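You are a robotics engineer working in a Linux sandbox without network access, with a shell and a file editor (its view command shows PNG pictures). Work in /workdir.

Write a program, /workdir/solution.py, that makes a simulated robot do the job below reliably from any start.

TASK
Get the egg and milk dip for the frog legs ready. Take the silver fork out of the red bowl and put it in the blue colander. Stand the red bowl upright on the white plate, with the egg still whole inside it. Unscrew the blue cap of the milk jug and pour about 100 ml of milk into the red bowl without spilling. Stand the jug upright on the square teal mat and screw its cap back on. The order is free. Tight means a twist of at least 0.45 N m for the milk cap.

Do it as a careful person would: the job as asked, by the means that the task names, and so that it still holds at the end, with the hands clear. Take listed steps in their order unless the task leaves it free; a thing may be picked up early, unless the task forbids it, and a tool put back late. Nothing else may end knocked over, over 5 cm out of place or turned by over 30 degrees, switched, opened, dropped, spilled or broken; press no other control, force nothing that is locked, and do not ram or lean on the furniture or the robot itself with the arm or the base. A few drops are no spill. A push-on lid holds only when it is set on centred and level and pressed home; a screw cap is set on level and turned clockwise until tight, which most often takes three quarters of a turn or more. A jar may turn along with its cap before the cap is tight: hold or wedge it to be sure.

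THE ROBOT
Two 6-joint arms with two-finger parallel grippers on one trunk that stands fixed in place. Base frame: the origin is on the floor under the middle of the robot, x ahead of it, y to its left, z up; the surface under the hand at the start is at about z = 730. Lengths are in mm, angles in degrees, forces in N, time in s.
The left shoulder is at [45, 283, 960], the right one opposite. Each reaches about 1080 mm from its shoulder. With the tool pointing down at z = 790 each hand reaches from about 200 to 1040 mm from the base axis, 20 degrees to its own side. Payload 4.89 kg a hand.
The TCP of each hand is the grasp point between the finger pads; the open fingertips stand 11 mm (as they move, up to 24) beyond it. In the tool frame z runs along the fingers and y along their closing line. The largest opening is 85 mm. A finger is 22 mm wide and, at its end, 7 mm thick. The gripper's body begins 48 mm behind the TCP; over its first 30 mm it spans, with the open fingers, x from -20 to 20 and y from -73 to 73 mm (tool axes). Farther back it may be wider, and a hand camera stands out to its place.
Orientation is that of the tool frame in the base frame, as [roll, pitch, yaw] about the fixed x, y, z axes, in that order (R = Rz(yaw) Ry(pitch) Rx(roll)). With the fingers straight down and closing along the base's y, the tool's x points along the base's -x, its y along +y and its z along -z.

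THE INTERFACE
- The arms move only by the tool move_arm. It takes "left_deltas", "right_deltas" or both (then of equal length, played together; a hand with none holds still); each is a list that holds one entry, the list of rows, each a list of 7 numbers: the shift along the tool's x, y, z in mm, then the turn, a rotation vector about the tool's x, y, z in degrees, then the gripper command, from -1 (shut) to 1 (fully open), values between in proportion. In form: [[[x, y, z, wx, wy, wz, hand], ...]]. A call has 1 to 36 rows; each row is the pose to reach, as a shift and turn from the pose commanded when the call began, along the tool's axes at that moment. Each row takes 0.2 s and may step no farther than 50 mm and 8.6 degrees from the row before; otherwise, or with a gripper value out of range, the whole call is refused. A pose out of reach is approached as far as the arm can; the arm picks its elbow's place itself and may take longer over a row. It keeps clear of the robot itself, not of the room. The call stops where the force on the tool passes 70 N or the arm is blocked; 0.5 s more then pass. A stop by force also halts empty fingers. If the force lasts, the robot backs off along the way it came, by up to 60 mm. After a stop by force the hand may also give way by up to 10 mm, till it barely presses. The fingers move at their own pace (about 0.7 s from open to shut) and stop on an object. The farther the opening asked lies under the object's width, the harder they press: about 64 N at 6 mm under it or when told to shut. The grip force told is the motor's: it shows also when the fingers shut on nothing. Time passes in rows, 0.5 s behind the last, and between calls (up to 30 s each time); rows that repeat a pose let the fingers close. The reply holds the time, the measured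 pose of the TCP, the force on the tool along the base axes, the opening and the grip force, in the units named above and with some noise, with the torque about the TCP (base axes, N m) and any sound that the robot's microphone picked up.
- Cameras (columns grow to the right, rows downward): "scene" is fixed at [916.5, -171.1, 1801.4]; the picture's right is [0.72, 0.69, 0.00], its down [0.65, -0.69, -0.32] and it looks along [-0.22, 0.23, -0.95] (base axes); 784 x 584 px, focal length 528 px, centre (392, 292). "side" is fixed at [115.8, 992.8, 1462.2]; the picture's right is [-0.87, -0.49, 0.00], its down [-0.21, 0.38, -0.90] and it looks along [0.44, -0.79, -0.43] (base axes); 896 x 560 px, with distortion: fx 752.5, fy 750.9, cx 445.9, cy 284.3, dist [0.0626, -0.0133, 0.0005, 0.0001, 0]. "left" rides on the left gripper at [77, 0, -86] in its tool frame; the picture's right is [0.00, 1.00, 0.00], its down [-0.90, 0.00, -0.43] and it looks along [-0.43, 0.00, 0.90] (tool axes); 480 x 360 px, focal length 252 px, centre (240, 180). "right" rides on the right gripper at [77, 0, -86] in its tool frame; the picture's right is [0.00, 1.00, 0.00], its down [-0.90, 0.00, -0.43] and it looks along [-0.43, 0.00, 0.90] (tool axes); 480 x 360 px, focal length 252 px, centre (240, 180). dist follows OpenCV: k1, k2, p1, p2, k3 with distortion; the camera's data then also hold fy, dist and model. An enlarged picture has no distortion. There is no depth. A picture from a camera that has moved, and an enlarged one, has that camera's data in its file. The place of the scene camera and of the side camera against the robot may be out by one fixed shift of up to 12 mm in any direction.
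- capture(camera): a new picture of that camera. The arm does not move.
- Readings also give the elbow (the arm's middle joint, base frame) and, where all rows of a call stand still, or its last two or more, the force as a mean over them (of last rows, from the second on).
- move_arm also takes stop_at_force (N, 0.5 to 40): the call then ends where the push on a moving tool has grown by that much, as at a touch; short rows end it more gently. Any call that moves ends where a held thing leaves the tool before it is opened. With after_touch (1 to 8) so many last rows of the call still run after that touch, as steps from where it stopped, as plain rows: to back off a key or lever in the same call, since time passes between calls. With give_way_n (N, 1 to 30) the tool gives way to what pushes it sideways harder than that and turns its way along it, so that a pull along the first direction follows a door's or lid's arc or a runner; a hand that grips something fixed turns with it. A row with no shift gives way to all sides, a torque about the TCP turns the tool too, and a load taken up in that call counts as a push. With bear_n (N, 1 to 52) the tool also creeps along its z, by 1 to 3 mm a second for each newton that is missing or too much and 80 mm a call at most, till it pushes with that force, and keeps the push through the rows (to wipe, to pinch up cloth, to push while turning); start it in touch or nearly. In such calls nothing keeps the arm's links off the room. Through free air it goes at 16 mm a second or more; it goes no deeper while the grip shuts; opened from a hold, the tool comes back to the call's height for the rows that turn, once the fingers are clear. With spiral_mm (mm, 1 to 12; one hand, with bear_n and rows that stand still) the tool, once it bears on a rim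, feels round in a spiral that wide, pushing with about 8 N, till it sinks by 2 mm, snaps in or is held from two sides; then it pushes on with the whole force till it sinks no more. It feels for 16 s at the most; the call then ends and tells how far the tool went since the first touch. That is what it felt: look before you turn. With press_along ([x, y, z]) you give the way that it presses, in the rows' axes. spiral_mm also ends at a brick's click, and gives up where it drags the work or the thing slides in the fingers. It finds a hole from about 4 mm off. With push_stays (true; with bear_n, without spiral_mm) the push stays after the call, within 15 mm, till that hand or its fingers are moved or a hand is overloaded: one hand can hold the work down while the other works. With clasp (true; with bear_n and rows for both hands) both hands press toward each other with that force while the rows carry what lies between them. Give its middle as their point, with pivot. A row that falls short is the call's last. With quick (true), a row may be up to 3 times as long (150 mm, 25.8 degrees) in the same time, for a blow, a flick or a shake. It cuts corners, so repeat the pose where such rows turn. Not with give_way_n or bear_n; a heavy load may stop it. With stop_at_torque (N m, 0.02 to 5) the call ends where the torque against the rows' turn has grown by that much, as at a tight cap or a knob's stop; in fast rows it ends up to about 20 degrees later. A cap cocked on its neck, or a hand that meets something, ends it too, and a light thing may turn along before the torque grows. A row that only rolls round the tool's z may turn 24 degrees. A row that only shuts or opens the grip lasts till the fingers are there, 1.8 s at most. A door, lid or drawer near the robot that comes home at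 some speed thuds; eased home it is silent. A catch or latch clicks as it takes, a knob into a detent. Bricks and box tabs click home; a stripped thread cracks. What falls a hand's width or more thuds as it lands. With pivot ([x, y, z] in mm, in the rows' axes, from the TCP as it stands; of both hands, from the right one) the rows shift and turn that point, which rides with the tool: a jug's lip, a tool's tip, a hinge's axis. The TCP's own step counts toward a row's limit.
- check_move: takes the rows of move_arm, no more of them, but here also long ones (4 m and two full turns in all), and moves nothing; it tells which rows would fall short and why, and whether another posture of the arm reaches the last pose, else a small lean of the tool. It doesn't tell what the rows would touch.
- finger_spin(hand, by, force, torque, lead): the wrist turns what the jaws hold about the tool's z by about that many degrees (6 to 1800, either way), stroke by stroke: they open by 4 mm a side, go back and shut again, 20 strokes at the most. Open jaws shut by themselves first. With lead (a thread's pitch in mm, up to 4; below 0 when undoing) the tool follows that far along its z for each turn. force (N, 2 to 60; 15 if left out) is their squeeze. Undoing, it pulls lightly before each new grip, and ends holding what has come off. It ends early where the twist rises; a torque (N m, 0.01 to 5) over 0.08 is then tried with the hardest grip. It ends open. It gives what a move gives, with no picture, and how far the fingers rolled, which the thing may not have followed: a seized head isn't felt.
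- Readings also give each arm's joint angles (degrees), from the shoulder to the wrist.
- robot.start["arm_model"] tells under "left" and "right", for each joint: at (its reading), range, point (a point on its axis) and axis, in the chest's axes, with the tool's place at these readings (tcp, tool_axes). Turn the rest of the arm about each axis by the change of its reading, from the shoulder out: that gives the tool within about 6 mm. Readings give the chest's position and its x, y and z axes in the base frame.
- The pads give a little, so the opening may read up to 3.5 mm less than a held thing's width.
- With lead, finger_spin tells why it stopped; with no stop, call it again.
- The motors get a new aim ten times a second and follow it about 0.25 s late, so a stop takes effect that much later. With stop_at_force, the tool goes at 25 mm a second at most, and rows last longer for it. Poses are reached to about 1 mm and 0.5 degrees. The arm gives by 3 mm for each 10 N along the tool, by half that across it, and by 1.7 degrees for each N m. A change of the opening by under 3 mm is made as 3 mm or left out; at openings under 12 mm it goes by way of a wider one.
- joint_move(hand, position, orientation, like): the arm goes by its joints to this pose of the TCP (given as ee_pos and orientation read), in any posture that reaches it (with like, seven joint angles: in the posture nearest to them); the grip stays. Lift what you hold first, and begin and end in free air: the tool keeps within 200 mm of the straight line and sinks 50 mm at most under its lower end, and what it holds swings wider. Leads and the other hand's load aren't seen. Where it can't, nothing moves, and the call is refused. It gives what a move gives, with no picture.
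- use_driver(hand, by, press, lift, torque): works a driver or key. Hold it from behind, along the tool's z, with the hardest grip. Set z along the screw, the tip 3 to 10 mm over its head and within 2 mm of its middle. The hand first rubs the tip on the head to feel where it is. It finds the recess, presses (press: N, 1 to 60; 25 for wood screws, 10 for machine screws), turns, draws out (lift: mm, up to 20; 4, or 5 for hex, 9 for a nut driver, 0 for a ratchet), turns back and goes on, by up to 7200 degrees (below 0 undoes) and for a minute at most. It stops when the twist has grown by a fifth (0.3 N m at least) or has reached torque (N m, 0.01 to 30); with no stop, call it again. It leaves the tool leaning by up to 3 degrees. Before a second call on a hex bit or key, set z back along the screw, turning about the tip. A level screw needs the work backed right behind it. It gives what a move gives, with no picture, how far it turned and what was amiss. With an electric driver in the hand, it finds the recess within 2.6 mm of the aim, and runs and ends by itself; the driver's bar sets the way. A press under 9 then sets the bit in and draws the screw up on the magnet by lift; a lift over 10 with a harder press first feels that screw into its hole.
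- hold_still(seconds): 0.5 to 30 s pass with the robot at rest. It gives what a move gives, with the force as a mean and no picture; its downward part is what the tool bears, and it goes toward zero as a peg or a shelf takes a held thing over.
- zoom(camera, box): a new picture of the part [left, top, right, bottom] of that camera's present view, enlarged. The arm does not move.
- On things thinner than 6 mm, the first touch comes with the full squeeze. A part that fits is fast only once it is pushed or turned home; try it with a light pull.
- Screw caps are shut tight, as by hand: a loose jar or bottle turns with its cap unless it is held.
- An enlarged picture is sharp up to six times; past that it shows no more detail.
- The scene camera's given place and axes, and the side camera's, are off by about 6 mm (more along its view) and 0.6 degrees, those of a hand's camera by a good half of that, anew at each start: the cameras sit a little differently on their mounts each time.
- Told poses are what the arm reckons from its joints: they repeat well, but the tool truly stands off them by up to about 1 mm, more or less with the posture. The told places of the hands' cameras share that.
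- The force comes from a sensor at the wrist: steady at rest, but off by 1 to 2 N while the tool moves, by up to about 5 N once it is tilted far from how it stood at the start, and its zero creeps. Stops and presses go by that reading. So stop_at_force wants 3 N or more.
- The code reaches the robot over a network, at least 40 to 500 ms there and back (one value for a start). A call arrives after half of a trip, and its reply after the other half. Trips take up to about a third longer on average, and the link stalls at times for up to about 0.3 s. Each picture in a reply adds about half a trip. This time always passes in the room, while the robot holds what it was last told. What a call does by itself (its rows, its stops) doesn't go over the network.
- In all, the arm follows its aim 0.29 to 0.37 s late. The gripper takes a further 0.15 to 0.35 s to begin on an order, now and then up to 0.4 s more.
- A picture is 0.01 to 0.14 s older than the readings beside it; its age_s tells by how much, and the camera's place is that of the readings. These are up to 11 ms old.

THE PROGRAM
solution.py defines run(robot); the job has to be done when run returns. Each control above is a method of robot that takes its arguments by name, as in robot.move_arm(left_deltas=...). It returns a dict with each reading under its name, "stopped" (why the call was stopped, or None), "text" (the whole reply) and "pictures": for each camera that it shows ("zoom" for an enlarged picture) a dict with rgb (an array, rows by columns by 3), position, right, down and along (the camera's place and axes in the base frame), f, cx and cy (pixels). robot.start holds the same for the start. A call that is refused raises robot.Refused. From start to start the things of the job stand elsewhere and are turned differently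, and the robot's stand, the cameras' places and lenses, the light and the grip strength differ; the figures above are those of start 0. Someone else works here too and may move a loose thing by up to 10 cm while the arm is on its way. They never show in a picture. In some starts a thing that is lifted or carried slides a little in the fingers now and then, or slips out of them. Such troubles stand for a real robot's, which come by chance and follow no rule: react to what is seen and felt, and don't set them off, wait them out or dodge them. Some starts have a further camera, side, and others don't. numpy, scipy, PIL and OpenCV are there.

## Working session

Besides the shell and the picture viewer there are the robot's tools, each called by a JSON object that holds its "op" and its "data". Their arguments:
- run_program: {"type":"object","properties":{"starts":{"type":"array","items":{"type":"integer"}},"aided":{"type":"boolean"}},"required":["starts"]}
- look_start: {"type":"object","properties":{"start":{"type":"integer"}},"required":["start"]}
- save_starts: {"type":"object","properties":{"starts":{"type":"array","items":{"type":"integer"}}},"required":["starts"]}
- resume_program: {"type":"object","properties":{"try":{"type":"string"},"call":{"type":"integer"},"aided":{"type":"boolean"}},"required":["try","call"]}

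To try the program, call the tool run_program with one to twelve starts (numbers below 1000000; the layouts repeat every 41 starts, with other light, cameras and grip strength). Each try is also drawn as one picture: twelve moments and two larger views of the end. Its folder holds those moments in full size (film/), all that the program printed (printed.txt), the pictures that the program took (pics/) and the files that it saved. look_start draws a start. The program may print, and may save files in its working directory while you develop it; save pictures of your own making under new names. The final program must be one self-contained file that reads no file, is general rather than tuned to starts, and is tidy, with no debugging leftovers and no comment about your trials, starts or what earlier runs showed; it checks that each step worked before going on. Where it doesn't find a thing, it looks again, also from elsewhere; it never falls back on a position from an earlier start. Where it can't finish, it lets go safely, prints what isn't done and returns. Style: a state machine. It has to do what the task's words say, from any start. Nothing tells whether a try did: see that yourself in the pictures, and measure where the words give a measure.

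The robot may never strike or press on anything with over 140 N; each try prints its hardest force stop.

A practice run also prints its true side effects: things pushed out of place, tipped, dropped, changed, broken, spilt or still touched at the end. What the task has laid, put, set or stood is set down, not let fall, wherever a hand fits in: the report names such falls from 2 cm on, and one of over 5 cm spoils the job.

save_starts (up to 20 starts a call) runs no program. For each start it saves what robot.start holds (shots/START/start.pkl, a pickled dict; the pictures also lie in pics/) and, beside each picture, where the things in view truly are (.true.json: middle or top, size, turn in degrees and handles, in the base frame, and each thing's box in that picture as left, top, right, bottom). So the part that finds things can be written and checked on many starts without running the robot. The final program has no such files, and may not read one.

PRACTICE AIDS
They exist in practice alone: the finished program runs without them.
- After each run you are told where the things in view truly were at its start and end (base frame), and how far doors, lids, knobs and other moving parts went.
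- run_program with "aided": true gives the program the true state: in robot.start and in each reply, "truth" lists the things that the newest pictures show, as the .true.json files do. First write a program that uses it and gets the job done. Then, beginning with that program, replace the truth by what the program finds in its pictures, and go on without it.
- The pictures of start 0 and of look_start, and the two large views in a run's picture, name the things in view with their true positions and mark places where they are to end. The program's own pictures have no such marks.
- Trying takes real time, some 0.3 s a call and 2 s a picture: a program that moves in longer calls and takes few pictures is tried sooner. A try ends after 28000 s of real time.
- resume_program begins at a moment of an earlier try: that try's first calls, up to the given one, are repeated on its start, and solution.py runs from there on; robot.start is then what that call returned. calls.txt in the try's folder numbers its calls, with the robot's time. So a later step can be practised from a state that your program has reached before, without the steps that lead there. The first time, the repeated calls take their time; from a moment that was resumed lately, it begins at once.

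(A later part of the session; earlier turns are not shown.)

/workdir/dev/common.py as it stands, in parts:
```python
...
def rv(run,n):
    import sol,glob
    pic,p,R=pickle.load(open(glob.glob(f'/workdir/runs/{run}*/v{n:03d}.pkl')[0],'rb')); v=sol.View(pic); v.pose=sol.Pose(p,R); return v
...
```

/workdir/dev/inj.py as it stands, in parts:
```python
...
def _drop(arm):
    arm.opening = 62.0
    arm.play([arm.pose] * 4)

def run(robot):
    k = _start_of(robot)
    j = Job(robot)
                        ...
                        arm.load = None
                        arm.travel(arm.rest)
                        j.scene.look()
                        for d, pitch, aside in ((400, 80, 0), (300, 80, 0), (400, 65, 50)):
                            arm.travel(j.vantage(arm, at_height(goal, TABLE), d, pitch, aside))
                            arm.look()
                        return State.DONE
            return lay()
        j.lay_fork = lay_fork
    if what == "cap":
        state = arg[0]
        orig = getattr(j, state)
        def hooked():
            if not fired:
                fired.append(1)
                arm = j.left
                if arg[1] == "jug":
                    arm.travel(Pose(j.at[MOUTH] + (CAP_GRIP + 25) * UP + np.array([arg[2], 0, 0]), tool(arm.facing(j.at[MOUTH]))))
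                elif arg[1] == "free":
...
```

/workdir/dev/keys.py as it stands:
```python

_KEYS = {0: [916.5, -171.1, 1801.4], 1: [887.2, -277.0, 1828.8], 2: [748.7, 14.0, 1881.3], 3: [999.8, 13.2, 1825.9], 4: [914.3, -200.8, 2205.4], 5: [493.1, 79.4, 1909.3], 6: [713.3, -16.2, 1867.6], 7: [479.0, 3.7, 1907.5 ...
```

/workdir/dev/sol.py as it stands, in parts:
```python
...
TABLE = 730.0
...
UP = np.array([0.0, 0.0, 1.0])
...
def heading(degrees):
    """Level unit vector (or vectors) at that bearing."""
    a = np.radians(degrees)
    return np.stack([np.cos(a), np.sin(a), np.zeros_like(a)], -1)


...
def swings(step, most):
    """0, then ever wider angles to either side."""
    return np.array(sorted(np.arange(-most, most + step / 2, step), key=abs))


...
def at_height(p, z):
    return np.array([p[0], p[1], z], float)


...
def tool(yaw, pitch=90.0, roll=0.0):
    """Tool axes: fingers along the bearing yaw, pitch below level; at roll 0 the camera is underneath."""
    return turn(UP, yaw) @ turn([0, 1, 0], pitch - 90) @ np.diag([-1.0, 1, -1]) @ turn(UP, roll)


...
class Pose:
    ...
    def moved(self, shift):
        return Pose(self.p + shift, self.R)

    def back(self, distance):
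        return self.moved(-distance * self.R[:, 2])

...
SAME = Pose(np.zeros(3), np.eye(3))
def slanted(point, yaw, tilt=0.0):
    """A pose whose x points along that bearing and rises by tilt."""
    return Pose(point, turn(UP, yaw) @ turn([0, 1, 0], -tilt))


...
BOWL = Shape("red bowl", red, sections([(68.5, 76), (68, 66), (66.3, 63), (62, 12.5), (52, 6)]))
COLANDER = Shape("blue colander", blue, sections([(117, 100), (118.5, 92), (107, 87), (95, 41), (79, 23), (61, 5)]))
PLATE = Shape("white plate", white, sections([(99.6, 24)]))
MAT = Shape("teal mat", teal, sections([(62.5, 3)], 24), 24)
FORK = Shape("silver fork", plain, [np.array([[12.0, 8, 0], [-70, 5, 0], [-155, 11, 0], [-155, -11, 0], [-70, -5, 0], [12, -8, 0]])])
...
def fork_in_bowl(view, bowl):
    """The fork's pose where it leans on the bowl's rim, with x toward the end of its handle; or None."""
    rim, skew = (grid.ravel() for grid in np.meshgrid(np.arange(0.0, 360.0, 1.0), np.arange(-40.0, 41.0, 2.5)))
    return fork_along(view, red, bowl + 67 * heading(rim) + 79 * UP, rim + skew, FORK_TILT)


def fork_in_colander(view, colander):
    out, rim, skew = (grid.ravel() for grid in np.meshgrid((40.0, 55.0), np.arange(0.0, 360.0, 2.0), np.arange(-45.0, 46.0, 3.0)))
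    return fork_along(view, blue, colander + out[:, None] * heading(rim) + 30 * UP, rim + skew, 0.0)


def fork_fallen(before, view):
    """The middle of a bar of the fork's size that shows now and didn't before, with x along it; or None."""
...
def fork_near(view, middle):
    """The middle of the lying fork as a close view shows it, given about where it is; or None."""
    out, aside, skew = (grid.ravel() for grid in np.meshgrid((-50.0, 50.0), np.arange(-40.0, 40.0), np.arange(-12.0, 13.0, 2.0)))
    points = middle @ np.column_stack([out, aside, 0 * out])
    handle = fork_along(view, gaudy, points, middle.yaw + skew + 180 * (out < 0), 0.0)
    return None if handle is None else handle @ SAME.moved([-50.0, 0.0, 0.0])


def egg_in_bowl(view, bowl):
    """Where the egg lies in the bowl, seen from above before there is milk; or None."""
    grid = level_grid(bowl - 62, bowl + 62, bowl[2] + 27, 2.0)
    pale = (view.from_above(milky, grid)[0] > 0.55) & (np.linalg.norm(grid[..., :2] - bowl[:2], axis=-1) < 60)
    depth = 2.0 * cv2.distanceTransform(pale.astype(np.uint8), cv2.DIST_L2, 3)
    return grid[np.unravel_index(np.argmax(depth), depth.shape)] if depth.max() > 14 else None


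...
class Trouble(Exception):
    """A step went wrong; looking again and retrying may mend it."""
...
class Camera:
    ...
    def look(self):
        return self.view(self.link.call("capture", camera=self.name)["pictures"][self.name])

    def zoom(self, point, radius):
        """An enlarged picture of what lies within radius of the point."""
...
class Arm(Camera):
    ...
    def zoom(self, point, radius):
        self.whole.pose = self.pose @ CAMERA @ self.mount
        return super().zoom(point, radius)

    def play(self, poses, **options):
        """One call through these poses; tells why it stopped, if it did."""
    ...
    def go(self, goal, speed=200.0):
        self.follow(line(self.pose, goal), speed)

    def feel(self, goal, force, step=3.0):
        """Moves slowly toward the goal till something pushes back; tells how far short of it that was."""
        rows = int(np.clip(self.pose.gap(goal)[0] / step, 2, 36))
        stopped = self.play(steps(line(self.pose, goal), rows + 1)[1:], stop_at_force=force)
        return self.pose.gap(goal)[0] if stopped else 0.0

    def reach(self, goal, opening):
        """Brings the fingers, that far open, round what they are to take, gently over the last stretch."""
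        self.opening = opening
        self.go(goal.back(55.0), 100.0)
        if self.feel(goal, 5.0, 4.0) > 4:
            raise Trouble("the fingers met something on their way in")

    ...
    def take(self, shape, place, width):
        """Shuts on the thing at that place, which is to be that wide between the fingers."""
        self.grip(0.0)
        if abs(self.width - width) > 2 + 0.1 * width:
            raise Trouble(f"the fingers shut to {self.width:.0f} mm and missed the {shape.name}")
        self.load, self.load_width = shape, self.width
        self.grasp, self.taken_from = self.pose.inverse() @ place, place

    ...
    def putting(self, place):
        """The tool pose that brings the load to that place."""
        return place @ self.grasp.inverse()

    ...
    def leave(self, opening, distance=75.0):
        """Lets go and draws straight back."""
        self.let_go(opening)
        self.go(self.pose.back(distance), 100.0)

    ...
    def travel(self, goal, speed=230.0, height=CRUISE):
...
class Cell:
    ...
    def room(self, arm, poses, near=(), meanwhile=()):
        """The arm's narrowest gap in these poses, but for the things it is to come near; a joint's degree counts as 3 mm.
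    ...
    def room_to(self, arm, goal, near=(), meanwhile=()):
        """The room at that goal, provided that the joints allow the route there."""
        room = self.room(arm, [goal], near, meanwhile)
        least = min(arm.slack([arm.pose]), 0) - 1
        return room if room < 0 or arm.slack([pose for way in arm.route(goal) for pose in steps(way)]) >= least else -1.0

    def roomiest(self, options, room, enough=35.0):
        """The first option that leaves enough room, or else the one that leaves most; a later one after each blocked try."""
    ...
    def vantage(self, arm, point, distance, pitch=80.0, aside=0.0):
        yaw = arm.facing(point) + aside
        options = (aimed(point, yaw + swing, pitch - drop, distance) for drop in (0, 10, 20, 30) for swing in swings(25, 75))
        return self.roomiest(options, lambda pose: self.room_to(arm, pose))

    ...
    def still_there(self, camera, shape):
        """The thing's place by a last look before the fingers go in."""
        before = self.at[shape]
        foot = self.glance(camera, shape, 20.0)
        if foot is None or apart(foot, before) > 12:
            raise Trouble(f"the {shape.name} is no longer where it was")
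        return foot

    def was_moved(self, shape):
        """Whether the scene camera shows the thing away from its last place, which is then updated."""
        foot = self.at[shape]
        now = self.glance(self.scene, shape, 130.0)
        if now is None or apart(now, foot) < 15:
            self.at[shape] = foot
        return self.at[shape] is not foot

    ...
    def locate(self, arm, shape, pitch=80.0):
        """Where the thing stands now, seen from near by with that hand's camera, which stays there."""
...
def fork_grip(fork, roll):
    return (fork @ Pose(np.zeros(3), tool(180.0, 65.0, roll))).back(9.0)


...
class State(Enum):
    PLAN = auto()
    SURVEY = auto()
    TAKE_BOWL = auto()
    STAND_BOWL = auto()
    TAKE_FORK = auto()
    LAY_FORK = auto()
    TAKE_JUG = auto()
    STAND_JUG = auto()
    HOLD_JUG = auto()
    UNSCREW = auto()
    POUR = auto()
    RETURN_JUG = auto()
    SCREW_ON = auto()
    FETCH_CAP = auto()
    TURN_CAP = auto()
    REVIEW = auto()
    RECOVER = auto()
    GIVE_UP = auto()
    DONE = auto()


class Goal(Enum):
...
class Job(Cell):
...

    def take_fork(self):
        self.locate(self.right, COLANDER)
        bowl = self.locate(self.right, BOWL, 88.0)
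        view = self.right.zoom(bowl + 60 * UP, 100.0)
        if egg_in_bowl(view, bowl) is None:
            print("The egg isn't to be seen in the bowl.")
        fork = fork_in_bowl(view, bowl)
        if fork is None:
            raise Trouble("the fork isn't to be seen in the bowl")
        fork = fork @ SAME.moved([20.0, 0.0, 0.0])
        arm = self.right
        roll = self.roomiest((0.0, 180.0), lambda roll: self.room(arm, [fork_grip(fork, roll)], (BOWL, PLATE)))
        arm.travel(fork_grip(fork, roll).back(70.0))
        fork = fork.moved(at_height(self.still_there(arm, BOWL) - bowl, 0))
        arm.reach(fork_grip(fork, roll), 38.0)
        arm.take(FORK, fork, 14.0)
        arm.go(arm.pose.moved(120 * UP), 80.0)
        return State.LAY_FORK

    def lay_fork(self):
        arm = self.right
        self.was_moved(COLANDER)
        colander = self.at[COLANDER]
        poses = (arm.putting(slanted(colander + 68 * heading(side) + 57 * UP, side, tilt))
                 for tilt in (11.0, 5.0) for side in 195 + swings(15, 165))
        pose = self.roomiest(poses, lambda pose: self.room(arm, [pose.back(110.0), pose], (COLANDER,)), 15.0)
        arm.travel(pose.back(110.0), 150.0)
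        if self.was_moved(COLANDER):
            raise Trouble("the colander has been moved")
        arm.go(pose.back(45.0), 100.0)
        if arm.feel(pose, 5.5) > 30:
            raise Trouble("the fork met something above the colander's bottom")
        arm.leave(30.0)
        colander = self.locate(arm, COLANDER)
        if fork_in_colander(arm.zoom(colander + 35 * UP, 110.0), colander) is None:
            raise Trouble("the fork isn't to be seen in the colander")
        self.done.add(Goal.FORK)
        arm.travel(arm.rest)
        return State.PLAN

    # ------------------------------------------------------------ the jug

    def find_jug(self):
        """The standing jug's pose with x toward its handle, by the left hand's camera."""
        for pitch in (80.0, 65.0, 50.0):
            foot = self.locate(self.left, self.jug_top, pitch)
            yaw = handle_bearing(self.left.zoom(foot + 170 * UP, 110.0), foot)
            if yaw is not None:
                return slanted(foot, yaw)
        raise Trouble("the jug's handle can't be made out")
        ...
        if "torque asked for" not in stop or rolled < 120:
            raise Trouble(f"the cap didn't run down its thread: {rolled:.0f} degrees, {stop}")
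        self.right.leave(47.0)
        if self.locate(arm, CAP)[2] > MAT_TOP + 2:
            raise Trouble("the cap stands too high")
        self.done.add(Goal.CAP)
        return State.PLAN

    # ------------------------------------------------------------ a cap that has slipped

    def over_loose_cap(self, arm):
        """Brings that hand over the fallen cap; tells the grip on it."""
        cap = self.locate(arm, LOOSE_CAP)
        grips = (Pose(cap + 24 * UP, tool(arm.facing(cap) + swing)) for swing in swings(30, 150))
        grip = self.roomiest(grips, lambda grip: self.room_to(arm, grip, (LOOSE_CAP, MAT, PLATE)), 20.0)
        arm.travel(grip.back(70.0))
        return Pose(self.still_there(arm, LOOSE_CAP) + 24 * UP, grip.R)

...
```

View /workdir/v/out.png

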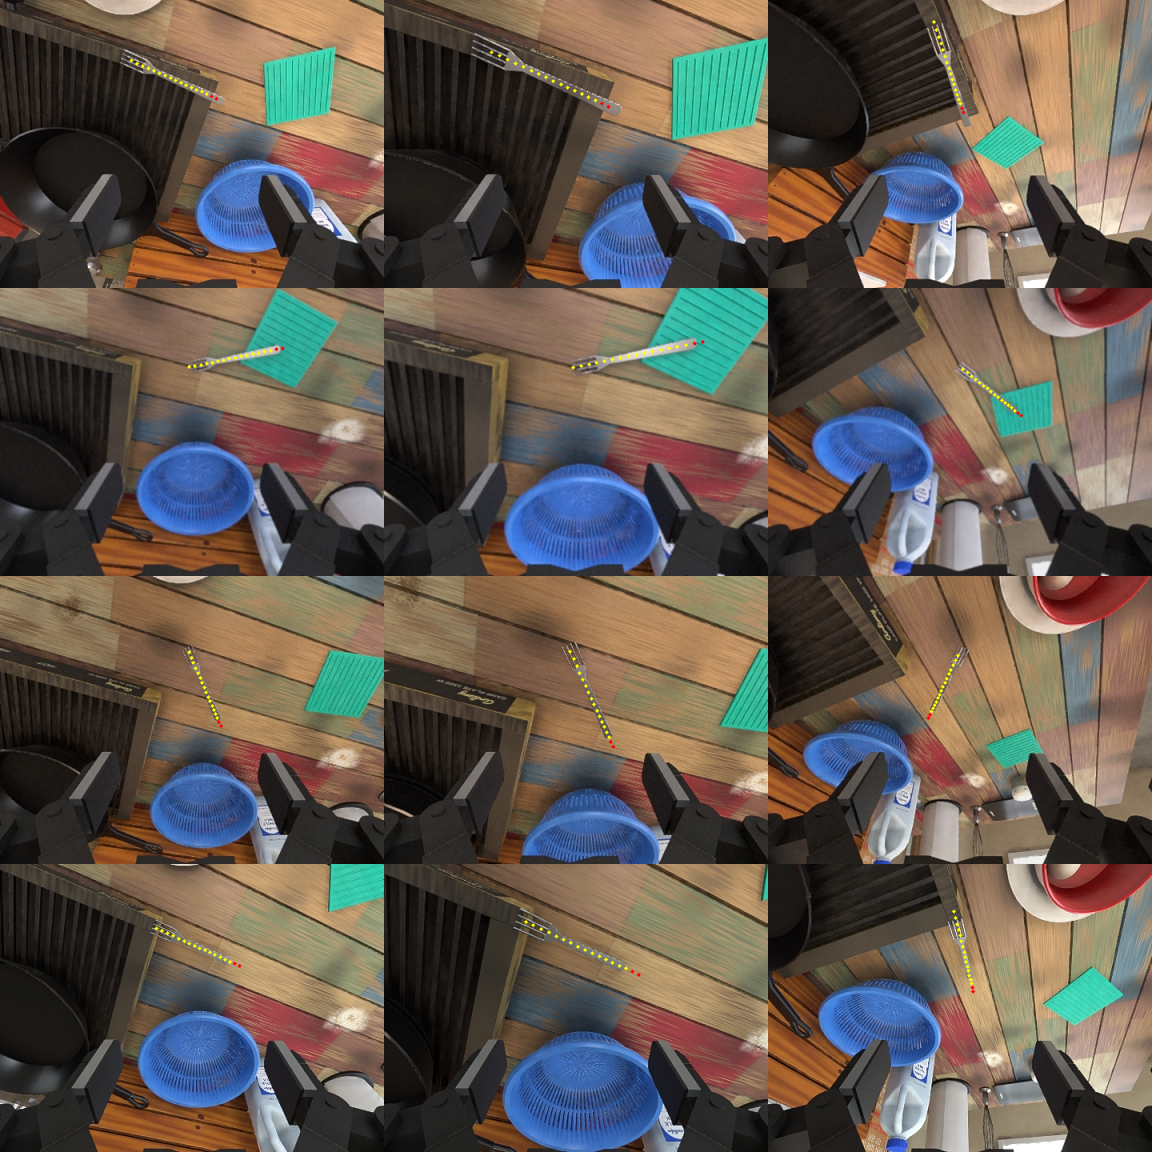

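```bash
cd /workdir/dev; python3 - <<'E'
p='src/70_job.py'; s=open(p).read()
a=s.index("    def take_fork(self):"); b=s.index("    # ------------------------------------------------------------ the jug\n")
s=s[:a]+'''    def take_fork(self):
        arm = self.right
        self.locate(arm, COLANDER)
        for pitch in (88.0, 72.0):
            bowl = self.locate(arm, BOWL, pitch)
            view = arm.zoom(bowl + 60 * UP, 100.0)
            fork = fork_in_bowl(view, bowl)
            if fork is not None:
                break
        else:
            return State.PLAN if self.fork_is_laid() else State.FETCH_FORK
        if egg_in_bowl(view, bowl) is None:
            print("The egg isn't to be seen in the bowl.")
        fork = fork @ SAME.moved([20.0, 0.0, 0.0])
        roll = self.roomiest((0.0, 180.0), lambda roll: self.room(arm, [fork_grip(fork, roll)], (BOWL, PLATE)))
        arm.travel(fork_grip(fork, roll).back(70.0))
        fork = fork.moved(at_height(self.still_there(arm, BOWL) - bowl, 0))
        arm.reach(fork_grip(fork, roll), 38.0)
        arm.take(FORK, fork, 14.0)
        arm.go(arm.pose.moved(120 * UP), 80.0)
        return State.LAY_FORK

    def lay_fork(self):
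        arm = self.right
        self.was_moved(COLANDER)
        colander = self.at[COLANDER]
        poses = (arm.putting(slanted(colander + 68 * heading(side) + 57 * UP, side, tilt))
                 for tilt in (11.0, 5.0) for side in 195 + swings(15, 165))
        pose = self.roomiest(poses, lambda pose: self.room(arm, [pose.back(110.0), pose], (COLANDER,)), 15.0)
        arm.travel(pose.back(110.0), 150.0)
        if self.was_moved(COLANDER):
            raise Trouble("the colander has been moved")
        arm.go(pose.back(45.0), 100.0)
        if arm.feel(pose, 5.5) > 30:
            raise Trouble("the fork met something above the colander's bottom")
        arm.leave(30.0)
        if not self.fork_is_laid():
            raise Trouble("the fork isn't to be seen in the colander")
        return State.PLAN

    def fork_is_laid(self):
        """Looks into the colander for the fork, and withdraws the hand."""
        arm = self.right
        colander = self.locate(arm, COLANDER)
        if fork_in_colander(arm.zoom(colander + 35 * UP, 110.0), colander) is not None:
            self.done.add(Goal.FORK)
        arm.travel(arm.rest)
        return Goal.FORK in self.done

'''+s[b:]
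s=s.replace('''    # ------------------------------------------------------------ a cap that has slipped
''','''    # ------------------------------------------------------------ things that have slipped

    def fetch_fork(self):
        """Looks at the fallen fork from straight above, so that its height doesn't matter, and feels down to it."""
        arm = self.right
        middle = fork_fallen(self.scene.whole, self.scene.look())
        for _ in range(2):
            if middle is not None:
                arm.travel(self.vantage(arm, middle.p, 380.0, 90.0))
                middle = fork_near(arm.zoom(middle.p, 130.0), middle)
        if middle is None:
            raise Trouble("the fork is nowhere to be seen")
        grips = (Pose(at_height(middle @ [25, 0, 0], TABLE + 12), tool(middle.yaw + swing)) for swing in (180.0, 0.0))
        grip = self.roomiest(grips, lambda grip: self.room_to(arm, grip, (MAT, PLATE)), 15.0)
        arm.travel(grip.back(140.0))
        arm.grip(28.0)
        arm.feel(grip, 4.0)
        arm.take(FORK, Pose(at_height(middle @ [72, 0, 0], arm.pose.p[2] - 21), middle.R), 10.5)
        arm.go(arm.pose.back(100.0), 80.0)
        return State.LAY_FORK
''')
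s=s.replace("    FETCH_CAP = auto()\n","    FETCH_FORK = auto()\n    FETCH_CAP = auto()\n")
open(p,'w').write(s)
s=open('inj.py').read()
s=s.replace('''    arm.opening = 62.0
    arm.play([arm.pose] * 4)
''','''    arm.opening = 62.0
    arm.play([arm.pose] * 4)
    arm.opening = 0.0
    arm.play([arm.pose] * 4)
''')
s=s.replace('''        j.lay_fork = lay_fork
''','''        j.lay_fork = lay_fork
        j.take_jug = lambda: State.DONE
''')
open('inj.py','w').write(s)
E
cat > plan.py <<'E'

_PLAN = {0: ("fork", (0.45, 950, 0)), 4: ("fork", (0.4, 900, -30)), 5: ("fork", (0.5, 900, 0)), 3: ("fork", (1.0, 950, 0)),
         6: ("cap", ("pour", "free", (620, 330, 900), 90)), 7: ("cap", ("screw_on", "free", (620, 330, 1000), 70)),
         8: ("cap", ("pour", "jug", 0)), 10: ("cap", ("pour", "jug", -25))}
E
python3 build.py; python3 dry.py 0 7; cat > t45.py <<'E'
from sol import *
from common import *
import sol,glob
for d in sorted(glob.glob('/workdir/runs/02[34]_start*')):
    run=os.path.basename(d); L=open(d+'/log.txt').read().split('\n')
    n=[int(l.split()[0]) for l in L if 'zoom right' in l and 'take_fork' in l][0]
    S=[l for l in open(d+'/seen.txt') if l.startswith(f'{n} ')][0]; foot=np.array(eval(S.split('->')[1].split(']')[0]+']'))
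    print(run[-2:],fork_in_colander(rv(run,n),foot) is None,end='; ')
E
python3 t45.py; python3 build.py dbg.py keys.py plan.py inj.py
```

```text
seed 0 start 0 None  263 490 {} []
seed 0 start 7 None  268 500 {} []
17 True; 18 True; 19 True; 20 True; 21 True; 22 True; 23 True; 24 True; 25 True; 26 True; 27 True; 28 True; 29 True; 30 True; 31 True; 32 True; 33 True; 34 True; 35 True; 36 True; 37 True; 38 True; 39 True; 40 True; 
```

{"op": "run_program", "data": {"starts": [0,3,4,5,6,7,8,10]}}

```text
start 0: the program ran to its end; ended at 595 s after 271 calls; force stops 0; side effects: none; picture: runs/026_start0/film.png
truly, at the start (base frame, mm): fork middle [844.0, -195.0, 877.0], turned 85.0 degrees; colander middle [820.0, 91.0, 780.0], turned -90.0 degrees; red bowl middle [857.0, -220.0, 861.0], turned -90.0 degrees; dinner plate middle [461.0, -262.0, 742.0], turned -167.0 degrees; milk jug middle [856.0, 282.0, 854.0], turned -66.0 degrees; silicone trivet middle [578.0, 98.0, 732.0], turned 120.0 degrees; milk cap middle [856.0, 282.0, 973.0], turned -66.0 degrees; heat knob middle [585.0, -390.0, 772.0], turned to 0.0 degrees (shut 0.0, open 240.0); dial middle [510.0, 450.0, 778.0], turned to 0.0 degrees (shut 0.0, open 355.0); cast iron skillet middle [857.0, -179.0, 844.0], turned 73.0 degrees
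truly, at the end (base frame, mm): fork middle [624.0, -127.0, 805.0], turned 81.0 degrees; colander middle [820.0, 91.0, 780.0], turned -90.0 degrees; red bowl middle [461.0, -263.0, 775.0], turned -87.0 degrees; dinner plate middle [461.0, -262.0, 742.0], turned -167.0 degrees; milk jug middle [856.0, 282.0, 854.0], turned -66.0 degrees; silicone trivet middle [578.0, 98.0, 732.0], turned 120.0 degrees; hot plate plug middle [500.0, -612.0, 812.0], turned 180.0 degrees; dial middle [510.0, 450.0, 778.0], turned to 0.0 degrees (shut 0.0, open 355.0); kitchen scale tare button middle [484.0, 565.0, 749.0], slid to -0.0 (shut 0.0, open 2.0)
truly, parts that move: heat knob turns from 0 (shut) to 240 (open) degrees: 0 at the start, 0 to 0 on the way, 0 at the end; dial turns from 0 (shut) to 355 (open) degrees: 0 at the start, 0 to 0 on the way, 0 at the end; kitchen scale tare button slides from 0 (shut) to 2 (open) mm: -0 at the start, -0 to -0 on the way, -0 at the end
scenario 0 ('fork', (0.45, 950, 0))
LAY_FORK: the silver fork slipped out of the fingers
FETCH_FORK: the fingers shut to 0 mm and missed the silver fork
FETCH_FORK: the fingers shut to 0 mm and missed the silver fork
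FETCH_FORK: the fingers shut to 0 mm and missed the silver fork
FETCH_FORK: the fingers shut to 0 mm and missed the silver fork
FETCH_FORK: the fingers shut to 0 mm and missed the silver fork
Not done: the fork in the colander, the jug on the mat, the milk in the bowl, the cap tight again

start 3: the program ran to its end; ended at 228 s after 102 calls; force stops 0; side effects: none; picture: runs/026_start3/film.png
truly, at the start (base frame, mm): fork middle [945.0, -345.0, 877.0], turned 85.0 degrees; colander middle [920.0, -59.0, 780.0], turned -90.0 degrees; red bowl middle [957.0, -370.0, 861.0], turned -90.0 degrees; dinner plate middle [466.0, -193.0, 742.0], turned 53.0 degrees; milk jug middle [956.0, 132.0, 854.0], turned -66.0 degrees; silicone trivet middle [611.0, 33.0, 732.0], turned 171.0 degrees; dial middle [610.0, 300.0, 778.0], turned to 0.0 degrees (shut 0.0, open 355.0); kitchen timer middle [610.0, 300.0, 747.0], turned -90.0 degrees
truly, at the end (base frame, mm): fork middle [913.0, -59.0, 762.0], turned -180.0 degrees; colander middle [916.0, -59.0, 780.0], turned -90.0 degrees; red bowl middle [467.0, -192.0, 775.0], turned -92.0 degrees; dinner plate middle [466.0, -193.0, 742.0], turned 53.0 degrees; milk jug middle [956.0, 132.0, 854.0], turned -66.0 degrees; silicone trivet middle [611.0, 33.0, 732.0], turned 171.0 degrees; tongs middle [385.0, -515.0, 745.0], turned -90.0 degrees
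truly, parts that move: dial turns from 0 (shut) to 355 (open) degrees: 0 at the start, 0 to 0 on the way, 0 at the end; kitchen scale tare button slides from 0 (shut) to 2 (open) mm: -0 at the start, -0 to -0 on the way, -0 at the end; heat knob turns from 0 (shut) to 240 (open) degrees: 0 at the start, 0 to 0 on the way, 0 at the end
scenario 3 ('fork', (1.0, 950, 0))
LAY_FORK: the right arm fell short by 13 mm and 0 degrees
Not done: the jug on the mat, the milk in the bowl, the cap tight again

start 4: the program ran to its end; ended at 673 s after 272 calls; force stops 0; side effects: none; picture: runs/026_start4/film.png
truly, at the start (base frame, mm): fork middle [894.0, -295.0, 877.0], turned 85.0 degrees; colander middle [870.0, -9.0, 780.0], turned -90.0 degrees; red bowl middle [907.0, -320.0, 861.0], turned -90.0 degrees; dinner plate middle [371.0, -207.0, 742.0], turned -91.0 degrees; milk jug middle [906.0, 182.0, 854.0], turned -66.0 degrees; silicone trivet middle [535.0, 186.0, 732.0], turned 99.0 degrees; dial middle [560.0, 350.0, 778.0], turned to 0.0 degrees (shut 0.0, open 355.0); milk cap middle [906.0, 182.0, 973.0], turned -66.0 degrees; heat knob middle [635.0, -490.0, 772.0], turned to 0.0 degrees (shut 0.0, open 240.0); cast iron skillet middle [907.0, -279.0, 844.0], turned 73.0 degrees; kitchen timer middle [560.0, 350.0, 747.0], turned -90.0 degrees
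truly, at the end (base frame, mm): fork middle [575.0, -128.0, 731.0], turned 38.0 degrees; colander middle [870.0, -9.0, 780.0], turned -90.0 degrees; red bowl middle [372.0, -207.0, 775.0], turned -92.0 degrees; dinner plate middle [371.0, -207.0, 742.0], turned -91.0 degrees; milk jug middle [906.0, 182.0, 854.0], turned -66.0 degrees; silicone trivet middle [535.0, 186.0, 732.0], turned 99.0 degrees; tongs middle [335.0, -465.0, 745.0], turned -90.0 degrees; hot plate plug middle [550.0, -712.0, 812.0], turned 180.0 degrees
truly, parts that move: dial turns from 0 (shut) to 355 (open) degrees: 0 at the start, 0 to 0 on the way, 0 at the end; heat knob turns from 0 (shut) to 240 (open) degrees: 0 at the start, 0 to 0 on the way, 0 at the end; kitchen scale tare button slides from 0 (shut) to 2 (open) mm: -0 at the start, -0 to -0 on the way, -0 at the end
scenario 4 ('fork', (0.4, 900, -30))
LAY_FORK: the silver fork slipped out of the fingers
FETCH_FORK: the fingers shut to 0 mm and missed the silver fork
FETCH_FORK: the fingers shut to 0 mm and missed the silver fork
FETCH_FORK: the fingers shut to 0 mm and missed the silver fork
FETCH_FORK: the fingers shut to 0 mm and missed the silver fork
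FETCH_FORK: the fingers shut to 0 mm and missed the silver fork
Not done: the fork in the colander, the jug on the mat, the milk in the bowl, the cap tight again

start 5: the program ran to its end; ended at 589 s after 264 calls; force stops 0; side effects: none; picture: runs/026_start5/film.png
truly, at the start (base frame, mm): fork middle [844.0, -245.0, 877.0], turned 85.0 degrees; colander middle [820.0, 41.0, 780.0], turned -90.0 degrees; red bowl middle [857.0, -270.0, 861.0], turned -90.0 degrees; dinner plate middle [427.0, -144.0, 742.0], turned -7.0 degrees; milk jug middle [856.0, 232.0, 854.0], turned -66.0 degrees; silicone trivet middle [397.0, 162.0, 732.0], turned 37.0 degrees; milk cap middle [856.0, 232.0, 973.0], turned -66.0 degrees
truly, at the end (base frame, mm): fork middle [827.0, 51.0, 768.0], turned 124.0 degrees; colander middle [821.0, 41.0, 780.0], turned -90.0 degrees; red bowl middle [426.0, -144.0, 775.0], turned -90.0 degrees; dinner plate middle [427.0, -144.0, 742.0], turned -7.0 degrees; milk jug middle [856.0, 232.0, 854.0], turned -66.0 degrees; silicone trivet middle [397.0, 162.0, 732.0], turned 37.0 degrees; hot plate plug middle [500.0, -662.0, 812.0], turned 180.0 degrees; dial middle [510.0, 400.0, 778.0], turned to 0.0 degrees (shut 0.0, open 355.0); kitchen scale tare button middle [484.0, 515.0, 749.0], slid to -0.0 (shut 0.0, open 2.0); tongs middle [285.0, -415.0, 745.0], turned -90.0 degrees
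truly, parts that move: dial turns from 0 (shut) to 355 (open) degrees: 0 at the start, 0 to 0 on the way, 0 at the end; kitchen scale tare button slides from 0 (shut) to 2 (open) mm: -0 at the start, -0 to -0 on the way, -0 at the end; heat knob turns from 0 (shut) to 240 (open) degrees: 0 at the start, 0 to 0 on the way, 0 at the end
scenario 5 ('fork', (0.5, 900, 0))
LAY_FORK: the silver fork slipped out of the fingers
LAY_FORK: the fork isn't to be seen in the colander
FETCH_FORK: the fork is nowhere to be seen
FETCH_FORK: the fork is nowhere to be seen
FETCH_FORK: the fork is nowhere to be seen
FETCH_FORK: the fork is nowhere to be seen
FETCH_FORK: the fork is nowhere to be seen
Not done: the fork in the colander, the jug on the mat, the milk in the bowl, the cap tight again

start 6: the program ran to its end; ended at 459 s after 206 calls; force stops 0; side effects: none; picture: runs/026_start6/film.png
truly, at the start (base frame, mm): fork middle [844.0, -245.0, 877.0], turned 85.0 degrees; colander middle [820.0, 41.0, 780.0], turned -90.0 degrees; red bowl middle [857.0, -270.0, 861.0], turned -90.0 degrees; dinner plate middle [368.0, -95.0, 742.0], turned -93.0 degrees; milk jug middle [856.0, 232.0, 854.0], turned -66.0 degrees; silicone trivet middle [588.0, 153.0, 732.0], turned -12.0 degrees; milk cap middle [856.0, 232.0, 973.0], turned -66.0 degrees
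truly, at the end (base frame, mm): fork middle [812.0, 43.0, 761.0], turned -165.0 degrees; colander middle [818.0, 41.0, 780.0], turned -90.0 degrees; red bowl middle [368.0, -94.0, 775.0], turned -89.0 degrees; dinner plate middle [368.0, -95.0, 742.0], turned -93.0 degrees; milk jug middle [586.0, 155.0, 858.0], turned -96.0 degrees; silicone trivet middle [588.0, 153.0, 732.0], turned -12.0 degrees; hot plate plug middle [500.0, -662.0, 812.0], turned 180.0 degrees; dial middle [510.0, 400.0, 778.0], turned to 0.0 degrees (shut 0.0, open 355.0); kitchen scale tare button middle [484.0, 515.0, 749.0], slid to -0.0 (shut 0.0, open 2.0); tongs middle [285.0, -415.0, 745.0], turned -90.0 degrees
truly, parts that move: dial turns from 0 (shut) to 355 (open) degrees: 0 at the start, 0 to 0 on the way, 0 at the end; kitchen scale tare button slides from 0 (shut) to 2 (open) mm: -0 at the start, -0 to -0 on the way, -0 at the end; heat knob turns from 0 (shut) to 240 (open) degrees: 0 at the start, 0 to 0 on the way, 0 at the end
scenario 6 ('cap', ('pour', 'free', (620, 330, 900), 90))
POUR: the jug's cap slipped out of the fingers
FETCH_CAP: no pose leaves the arm room
FETCH_CAP: no pose leaves the arm room
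FETCH_CAP: no pose leaves the arm room
FETCH_CAP: no pose leaves the arm room
FETCH_CAP: no pose leaves the arm room
Not done: the milk in the bowl, the cap tight again

start 7: the program ran to its end; ended at 789 s after 414 calls; force stops 0; side effects: none; picture: runs/026_start7/film.png
truly, at the start (base frame, mm): fork middle [844.0, -245.0, 877.0], turned 85.0 degrees; colander middle [820.0, 41.0, 780.0], turned -90.0 degrees; red bowl middle [857.0, -270.0, 861.0], turned -90.0 degrees; dinner plate middle [372.0, -43.0, 742.0], turned 170.0 degrees; milk jug middle [856.0, 232.0, 854.0], turned -66.0 degrees; silicone trivet middle [412.0, 198.0, 732.0], turned -123.0 degrees; milk cap middle [856.0, 232.0, 973.0], turned -66.0 degrees
truly, at the end (base frame, mm): fork middle [810.0, 40.0, 763.0], turned -165.0 degrees; colander middle [818.0, 40.0, 780.0], turned -89.0 degrees; red bowl middle [370.0, -41.0, 775.0], turned -69.0 degrees; dinner plate middle [372.0, -43.0, 742.0], turned 170.0 degrees; milk jug middle [410.0, 198.0, 858.0], turned -70.0 degrees; silicone trivet middle [412.0, 198.0, 732.0], turned -123.0 degrees; hot plate plug middle [500.0, -662.0, 812.0], turned 180.0 degrees; dial middle [510.0, 400.0, 778.0], turned to 0.0 degrees (shut 0.0, open 355.0); kitchen scale tare button middle [484.0, 515.0, 749.0], slid to -0.0 (shut 0.0, open 2.0); tongs middle [285.0, -415.0, 745.0], turned -90.0 degrees
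truly, parts that move: dial turns from 0 (shut) to 355 (open) degrees: 0 at the start, 0 to 0 on the way, 0 at the end; kitchen scale tare button slides from 0 (shut) to 2 (open) mm: -0 at the start, -0 to -0 on the way, -0 at the end; heat knob turns from 0 (shut) to 240 (open) degrees: 0 at the start, 0 to 0 on the way, 0 at the end
scenario 7 ('cap', ('screw_on', 'free', (620, 330, 1000), 70))
TAKE_JUG: the milk jug slipped out of the fingers
Poured about 96 ml.
SCREW_ON: the jug's cap slipped out of the fingers
FETCH_CAP: the fallen cap can't be made out
FETCH_CAP: the fallen cap can't be made out
FETCH_CAP: the fallen cap can't be made out
FETCH_CAP: the fallen cap can't be made out
FETCH_CAP: the fallen cap can't be made out
Not done: the cap tight again

start 8: the program ran to its end; ended at 559 s after 221 calls; force stops 0; side effects: milk jug tipped; picture: runs/026_start8/film.png
truly, at the start (base frame, mm): fork middle [895.0, -345.0, 877.0], turned 85.0 degrees; colander middle [870.0, -59.0, 780.0], turned -90.0 degrees; red bowl middle [907.0, -370.0, 861.0], turned -90.0 degrees; dinner plate middle [474.0, -121.0, 742.0], turned -112.0 degrees; milk jug middle [906.0, 132.0, 854.0], turned -66.0 degrees; silicone trivet middle [709.0, 223.0, 732.0], turned -125.0 degrees; dial middle [560.0, 300.0, 778.0], turned to 0.0 degrees (shut 0.0, open 355.0); milk cap middle [906.0, 132.0, 973.0], turned -66.0 degrees; kitchen timer middle [560.0, 300.0, 747.0], turned -90.0 degrees; standing whisk middle [765.0, 434.0, 851.0], turned -90.0 degrees; kitchen scale tare button middle [534.0, 415.0, 749.0], slid to -0.0 (shut 0.0, open 2.0); paper towel roll middle [887.0, 377.0, 880.0], turned -90.0 degrees
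truly, at the end (base frame, mm): fork middle [863.0, -60.0, 761.0], turned -166.0 degrees; colander middle [868.0, -60.0, 780.0], turned -90.0 degrees; red bowl middle [474.0, -120.0, 775.0], turned -92.0 degrees; dinner plate middle [474.0, -121.0, 742.0], turned -112.0 degrees; milk jug middle [585.0, 128.0, 778.0], turned 64.0 degrees; silicone trivet middle [704.0, 230.0, 732.0], turned -124.0 degrees; tongs middle [335.0, -515.0, 745.0], turned -90.0 degrees
truly, parts that move: dial turns from 0 (shut) to 355 (open) degrees: 0 at the start, 0 to 0 on the way, 0 at the end; kitchen scale tare button slides from 0 (shut) to 2 (open) mm: -0 at the start, -0 to -0 on the way, -0 at the end; heat knob turns from 0 (shut) to 240 (open) degrees: 0 at the start, 0 to 0 on the way, 0 at the end
scenario 8 ('cap', ('pour', 'jug', 0))
POUR: the jug's cap slipped out of the fingers
UNSCREW: the cap didn't come off: it turns too hard, or the strokes slip, at about 1.33 N m
UNSCREW: the cap didn't come off: it turns too hard, or the strokes slip, at about 1.31 N m
UNSCREW: the cap didn't come off: it turns too hard, or the strokes slip, at about 1.43 N m
UNSCREW: the cap didn't come off: it turns too hard, or the strokes slip, at about 1.28 N m
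UNSCREW: the cap didn't come off: it turns too hard, or the strokes slip, at about 1.26 N m
Not done: the milk in the bowl, the cap tight again

start 10: the program ran to its end; ended at 643 s after 288 calls; force stops 0; side effects: none; picture: runs/026_start10/film.png
truly, at the start (base frame, mm): fork middle [844.0, -145.0, 877.0], turned 85.0 degrees; colander middle [820.0, 141.0, 780.0], turned -90.0 degrees; red bowl middle [857.0, -170.0, 861.0], turned -90.0 degrees; dinner plate middle [439.0, 30.0, 742.0], turned 87.0 degrees; milk jug middle [856.0, 332.0, 854.0], turned -66.0 degrees; silicone trivet middle [608.0, 228.0, 732.0], turned -76.0 degrees
truly, at the end (base frame, mm): fork middle [812.0, 139.0, 762.0], turned -167.0 degrees; colander middle [819.0, 140.0, 780.0], turned -90.0 degrees; red bowl middle [440.0, 32.0, 775.0], turned -87.0 degrees; dinner plate middle [439.0, 30.0, 742.0], turned 87.0 degrees; milk jug middle [611.0, 221.0, 858.0], turned -102.0 degrees; silicone trivet middle [608.0, 228.0, 732.0], turned -76.0 degrees; hot plate plug middle [500.0, -562.0, 812.0], turned 180.0 degrees; dial middle [510.0, 500.0, 778.0], turned to 0.0 degrees (shut 0.0, open 355.0); milk cap middle [611.0, 221.0, 977.0], turned -18.0 degrees; kitchen timer middle [510.0, 500.0, 747.0], turned -90.0 degrees; kitchen scale tare button middle [484.0, 615.0, 749.0], slid to -0.0 (shut 0.0, open 2.0)
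truly, parts that move: dial turns from 0 (shut) to 355 (open) degrees: 0 at the start, 0 to 0 on the way, 0 at the end; kitchen scale tare button slides from 0 (shut) to 2 (open) mm: -0 at the start, -0 to -0 on the way, -0 at the end; heat knob turns from 0 (shut) to 240 (open) degrees: 0 at the start, 0 to 0 on the way, 0 at the end
scenario 10 ('cap', ('pour', 'jug', -25))
POUR: the jug's cap slipped out of the fingers
Poured about 95 ml.
The dip is ready.
```

```bash
cd /workdir/runs; for s in 0 4 5; do echo == $s; grep "fetch_fork" 026_start$s/log.txt | grep -E "feel|take|grip" | head -6 | sed 's/move_arm  play//; s/<run.* \(left\|right\) p/ \1 p/' | cut -c1-260; done; echo; grep -E "lay_fork|fork_is" 026_start5/log.txt | sed 's/move_arm  play//; s/<run.* \(left\|right\) p/ \1 p/' | cut -c1-170 | head -30;  for s in 6 7 8 10; do echo == $s; grep -A12 "fallen\|None" 026_start$s/seen.txt | head -14; done
```

```text
== 0
122 t267.4 <grip<fetch_fork right p[623, -97, 882] w28.3 g0.1 F[-0.5, -1.0, -1.0] M[0.15, -0.06, 0.01]
123 t271.4 <feel<fetch_fork right p[624, -96, 828] w28.3 g0.0 F[-0.3, -0.6, -0.2] M[0.1, -0.01, 0.01] STOP stopped in row 16 (right hand): the force on the tool changed by as much as was asked; the commanded pose now lies on the row's line, as far along as the
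124 t273.7 <grip<take<fetch_fork right p[624, -96, 830] w0.0 g53.8 F[-1.7, -0.3, 2.9] M[0.07, -0.06, 0.0]
157 t343.5 <grip<fetch_fork right p[624, -96, 882] w27.7 g0.0 F[-1.2, -1.1, -0.5] M[0.16, -0.16, 0.01]
158 t347.5 <feel<fetch_fork right p[624, -96, 828] w27.7 g0.1 F[-1.2, -1.0, -0.2] M[0.17, -0.16, 0.02] STOP stopped in row 16 (right hand): the force on the tool changed by as much as was asked; the commanded pose now lies on the row's line, as far along as th
159 t349.6 <grip<take<fetch_fork right p[624, -96, 830] w0.0 g53.8 F[-2.3, -1.0, 3.5] M[0.14, -0.11, -0.02]
== 4
123 t293.1 <grip<fetch_fork right p[595, -107, 882] w28.0 g0.0 F[0.9, -0.4, 0.6] M[0.05, 0.1, 0.02]
124 t301.1 <feel<fetch_fork right p[596, -108, 753] w28.0 g0.0 F[0.8, 0.1, 1.6] M[0.0, 0.11, 0.02] STOP stopped in row 36 (right hand): the force on the tool changed by as much as was asked; the commanded pose now lies on the row's line, as far along as the to
125 t303.5 <grip<take<fetch_fork right p[596, -107, 755] w0.0 g49.8 F[-0.2, -0.2, 5.3] M[0.02, 0.11, 0.02]
158 t380.7 <grip<fetch_fork right p[594, -105, 882] w28.5 g0.0 F[1.0, 0.0, 0.4] M[-0.01, 0.14, 0.04]
159 t388.7 <feel<fetch_fork right p[594, -105, 753] w28.5 g0.0 F[0.8, 0.3, 1.2] M[0.0, 0.06, 0.03] STOP stopped in row 36 (right hand): the force on the tool changed by as much as was asked; the commanded pose now lies on the row's line, as far along as the to
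160 t391.1 <grip<take<fetch_fork right p[594, -105, 755] w0.0 g50.1 F[0.2, -0.5, 5.2] M[-0.02, 0.13, 0.01]
== 5
123 t278.4 <grip<fetch_fork right p[621, -22, 882] w28.1 g0.1 F[-0.3, -1.0, -0.1] M[0.14, -0.04, 0.03]
124 t286.2 <feel<fetch_fork right p[620, -24, 753] w28.1 g0.0 F[-0.5, -0.9, 0.7] M[0.12, -0.05, 0.03] STOP stopped in row 35 (right hand): the force on the tool changed by as much as was asked; the commanded pose now lies on the row's line, as far along as the
125 t288.8 <grip<take<fetch_fork right p[620, -23, 754] w10.9 g58.8 F[-0.4, -1.0, 0.6] M[0.17, -0.05, 0.02]

87 t199.6 <follow<travel<lay_fork right p[621, -52, 955] w13.3 g58.7 F[-0.6, -0.4, -0.5] M[0.06, -0.09, -0.01]
88 t201.7 <follow<travel<lay_fork right p[622, -51, 900] w13.3 g58.5 F[-0.3, -0.8, -0.4] M[0.11, -0.06, 0.0]
89 t204.2 <_drop<lay_fork right p[622, -51, 900] w62.8 g0.0 F[-0.4, -1.3, -0.1] M[0.17, -0.06, 0.01]
90 t207.0 <_drop<lay_fork right p[622, -51, 900] w0.0 g47.7 F[-0.4, -1.1, -0.5] M[0.13, -0.06, 0.01]
107 t242.2 <follow<travel<locate<fork_is_laid<take_fork right p[429, -142, 1090] w84.6 g0.1 F[0.3, -0.9, -0.1] M[0.12, 0.06, 0.03]
108 t245.8 <follow<travel<locate<fork_is_laid<take_fork right p[796, 34, 1086] w84.6 g0.0 F[-0.3, -0.7, -0.3] M[0.09, -0.05, 0.02]
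109 t245.8 zoom right zoom<zoom<glance<_glance2<locate<fork_is_laid
110 t245.8 zoom right zoom<zoom<fork_is_laid<take_fork<run<run
111 t251.7 <follow<travel<fork_is_laid<take_fork right p[362, -521, 1168] w84.6 g0.1 F[0.0, -0.6, -0.3] M[0.08, 0.02, 0.0]
127 t291.9 zoom scene zoom<glance<_glance2<was_moved<lay_fork<lay_fork
128 t295.7 <follow<travel<lay_fork<lay_fork right p[619, -24, 1090] w10.9 g59.6 F[-0.1, -1.0, -0.5] M[0.15, -0.02, 0.0]
129 t299.3 <follow<travel<lay_fork<lay_fork right p[769, 7, 1090] w10.9 g58.9 F[-0.3, -0.7, -0.7] M[0.1, -0.03, -0.01]
130 t302.4 <follow<travel<lay_fork<lay_fork right p[820, 39, 908] w10.9 g58.8 F[-0.4, -0.9, -0.6] M[0.12, -0.06, 0.01]
131 t302.4 zoom scene zoom<glance<_glance2<was_moved<lay_fork<lay_fork
132 t305.4 <follow<go<lay_fork<lay_fork right p[814, 49, 844] w10.9 g58.2 F[0.1, -0.5, -0.3] M[0.05, 0.0, 0.02]
133 t309.4 <feel<lay_fork<lay_fork right p[810, 56, 799] w10.9 g59.0 F[-0.3, -0.7, -0.1] M[0.07, -0.05, 0.0]
134 t311.7 <grip<let_go<leave<lay_fork<lay_fork right p[810, 56, 799] w29.6 g0.1 F[-0.1, -0.9, 0.1] M[0.11, -0.02, 0.01]
135 t314.2 <follow<go<leave<lay_fork<lay_fork right p[818, 44, 873] w29.6 g0.1 F[0.0, -0.9, -0.3] M[0.12, 0.02, -0.02]
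136 t317.1 <follow<travel<locate<fork_is_laid<lay_fork right p[765, 12, 1089] w85.0 g0.1 F[-0.2, -1.1, -0.6] M[0.14, -0.01, -0.01]
137 t321.2 <follow<travel<locate<fork_is_laid<lay_fork right p[796, 32, 1086] w85.0 g0.0 F[0.4, -1.0, -0.5] M[0.13, 0.06, 0.04]
138 t321.2 zoom right zoom<zoom<glance<_glance2<locate<fork_is_laid
139 t321.2 zoom right zoom<zoom<fork_is_laid<lay_fork<lay_fork<run
140 t327.2 <follow<travel<fork_is_laid<lay_fork<lay_fork right p[358, -518, 1169] w85.0 g0.0 F[0.3, -1.6, -0.2] M[0.23, 0.06, 0.01]
154 t352.6 <follow<travel<locate<fork_is_laid<take_fork right p[430, -142, 1090] w85.0 g0.1 F[-0.2, -1.5, 0.0] M[0.21, -0.01, 0.04]
155 t356.2 <follow<travel<locate<fork_is_laid<take_fork right p[795, 33, 1086] w85.0 g0.1 F[0.0, -1.0, 0.6] M[0.12, 0.05, 0.04]
156 t356.2 zoom right zoom<zoom<glance<_glance2<locate<fork_is_laid
157 t356.2 zoom right zoom<zoom<fork_is_laid<take_fork<run<run
158 t362.2 <follow<travel<fork_is_laid<take_fork right p[362, -521, 1170] w85.0 g0.0 F[0.5, -1.1, -0.4] M[0.15, 0.09, 0.01]
178 t403.6 <follow<travel<locate<fork_is_laid<take_fork right p[430, -142, 1090] w85.0 g0.0 F[0.5, -1.2, -0.2] M[0.17, 0.09, 0.04]
179 t407.1 <follow<travel<locate<fork_is_laid<take_fork right p[796, 33, 1083] w85.0 g0.1 F[0.0, -1.5, 0.0] M[0.19, 0.03, 0.06]
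== 6
159 left fallen cap [614.6, 283.8, 730.0] -> [614.2, 281.1, 730.0] 
169 left fallen cap [614.2, 281.1, 730.0] -> [614.1, 281.3, 730.0] 
179 left fallen cap [614.1, 281.3, 730.0] -> [614.0, 281.1, 730.0] 
189 left fallen cap [614.0, 281.1, 730.0] -> [614.1, 281.3, 730.0] 
199 left fallen cap [614.1, 281.3, 730.0] -> [614.2, 281.3, 730.0] 
== 7
266 left fallen cap [648.6, 267.8, 730.0] -> None 
268 left fallen cap [648.6, 267.8, 730.0] -> None 
273 left fallen cap [648.6, 267.8, 730.0] -> None 
282 left fallen cap [648.7, 267.5, 730.0] -> None 
296 left fallen cap [648.9, 267.6, 730.0] -> None 
298 left fallen cap [648.9, 267.6, 730.0] -> None 
303 left fallen cap [648.9, 267.6, 730.0] -> None 
312 left fallen cap [648.3, 267.8, 730.0] -> None 
326 left fallen cap [648.6, 267.5, 730.0] -> None 
328 left fallen cap [648.6, 267.5, 730.0] -> None 
333 left fallen cap [648.6, 267.5, 730.0] -> None 
342 left fallen cap [648.6, 267.8, 730.0] -> None 
356 left fallen cap [648.9, 267.6, 730.0] -> None 
358 left fallen cap [648.9, 267.6, 730.0] -> None 
== 8
== 10
158 left fallen cap [382.9, 514.7, 730.0] -> [386.7, 516.5, 730.0] 
162 left fallen cap [386.7, 516.5, 730.0] -> [386.3, 516.8, 730.0] 
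173 left jug's mouth [606.1, 230.5, 733.5] -> [606.0, 230.3, 733.2] 
176 left jug's mouth [606.0, 230.3, 733.2] -> [606.0, 230.6, 733.6] 
181 scene red bowl [439.3, 32.8, 734.5] -> None 
186 left red bowl [439.3, 32.8, 734.5] -> [440.5, 31.5, 734.9] 
187 left red bowl [440.5, 31.5, 734.9] -> [440.0, 31.8, 736.0] 
189 jug in fingers [9.9 3. ] [-9.5  0.   2.9]
246 scene teal mat [607.7, 227.5, 730.0] -> [606.1, 228.4, 730.0] 
251 left teal mat [607.7, 227.5, 730.0] -> [607.4, 227.5, 730.0] 
252 jug in fingers [4.9 1.5] [ 4.8  0.  -1.2]
257 left teal mat [607.4, 227.5, 730.0] -> [607.4, 227.5, 730.0] 
259 left jug's mouth [607.4, 227.3, 734.0] -> [608.6, 228.4, 733.2] 
260 left jug's mouth [608.6, 228.4, 733.2] -> [608.6, 228.3, 733.2] 
```

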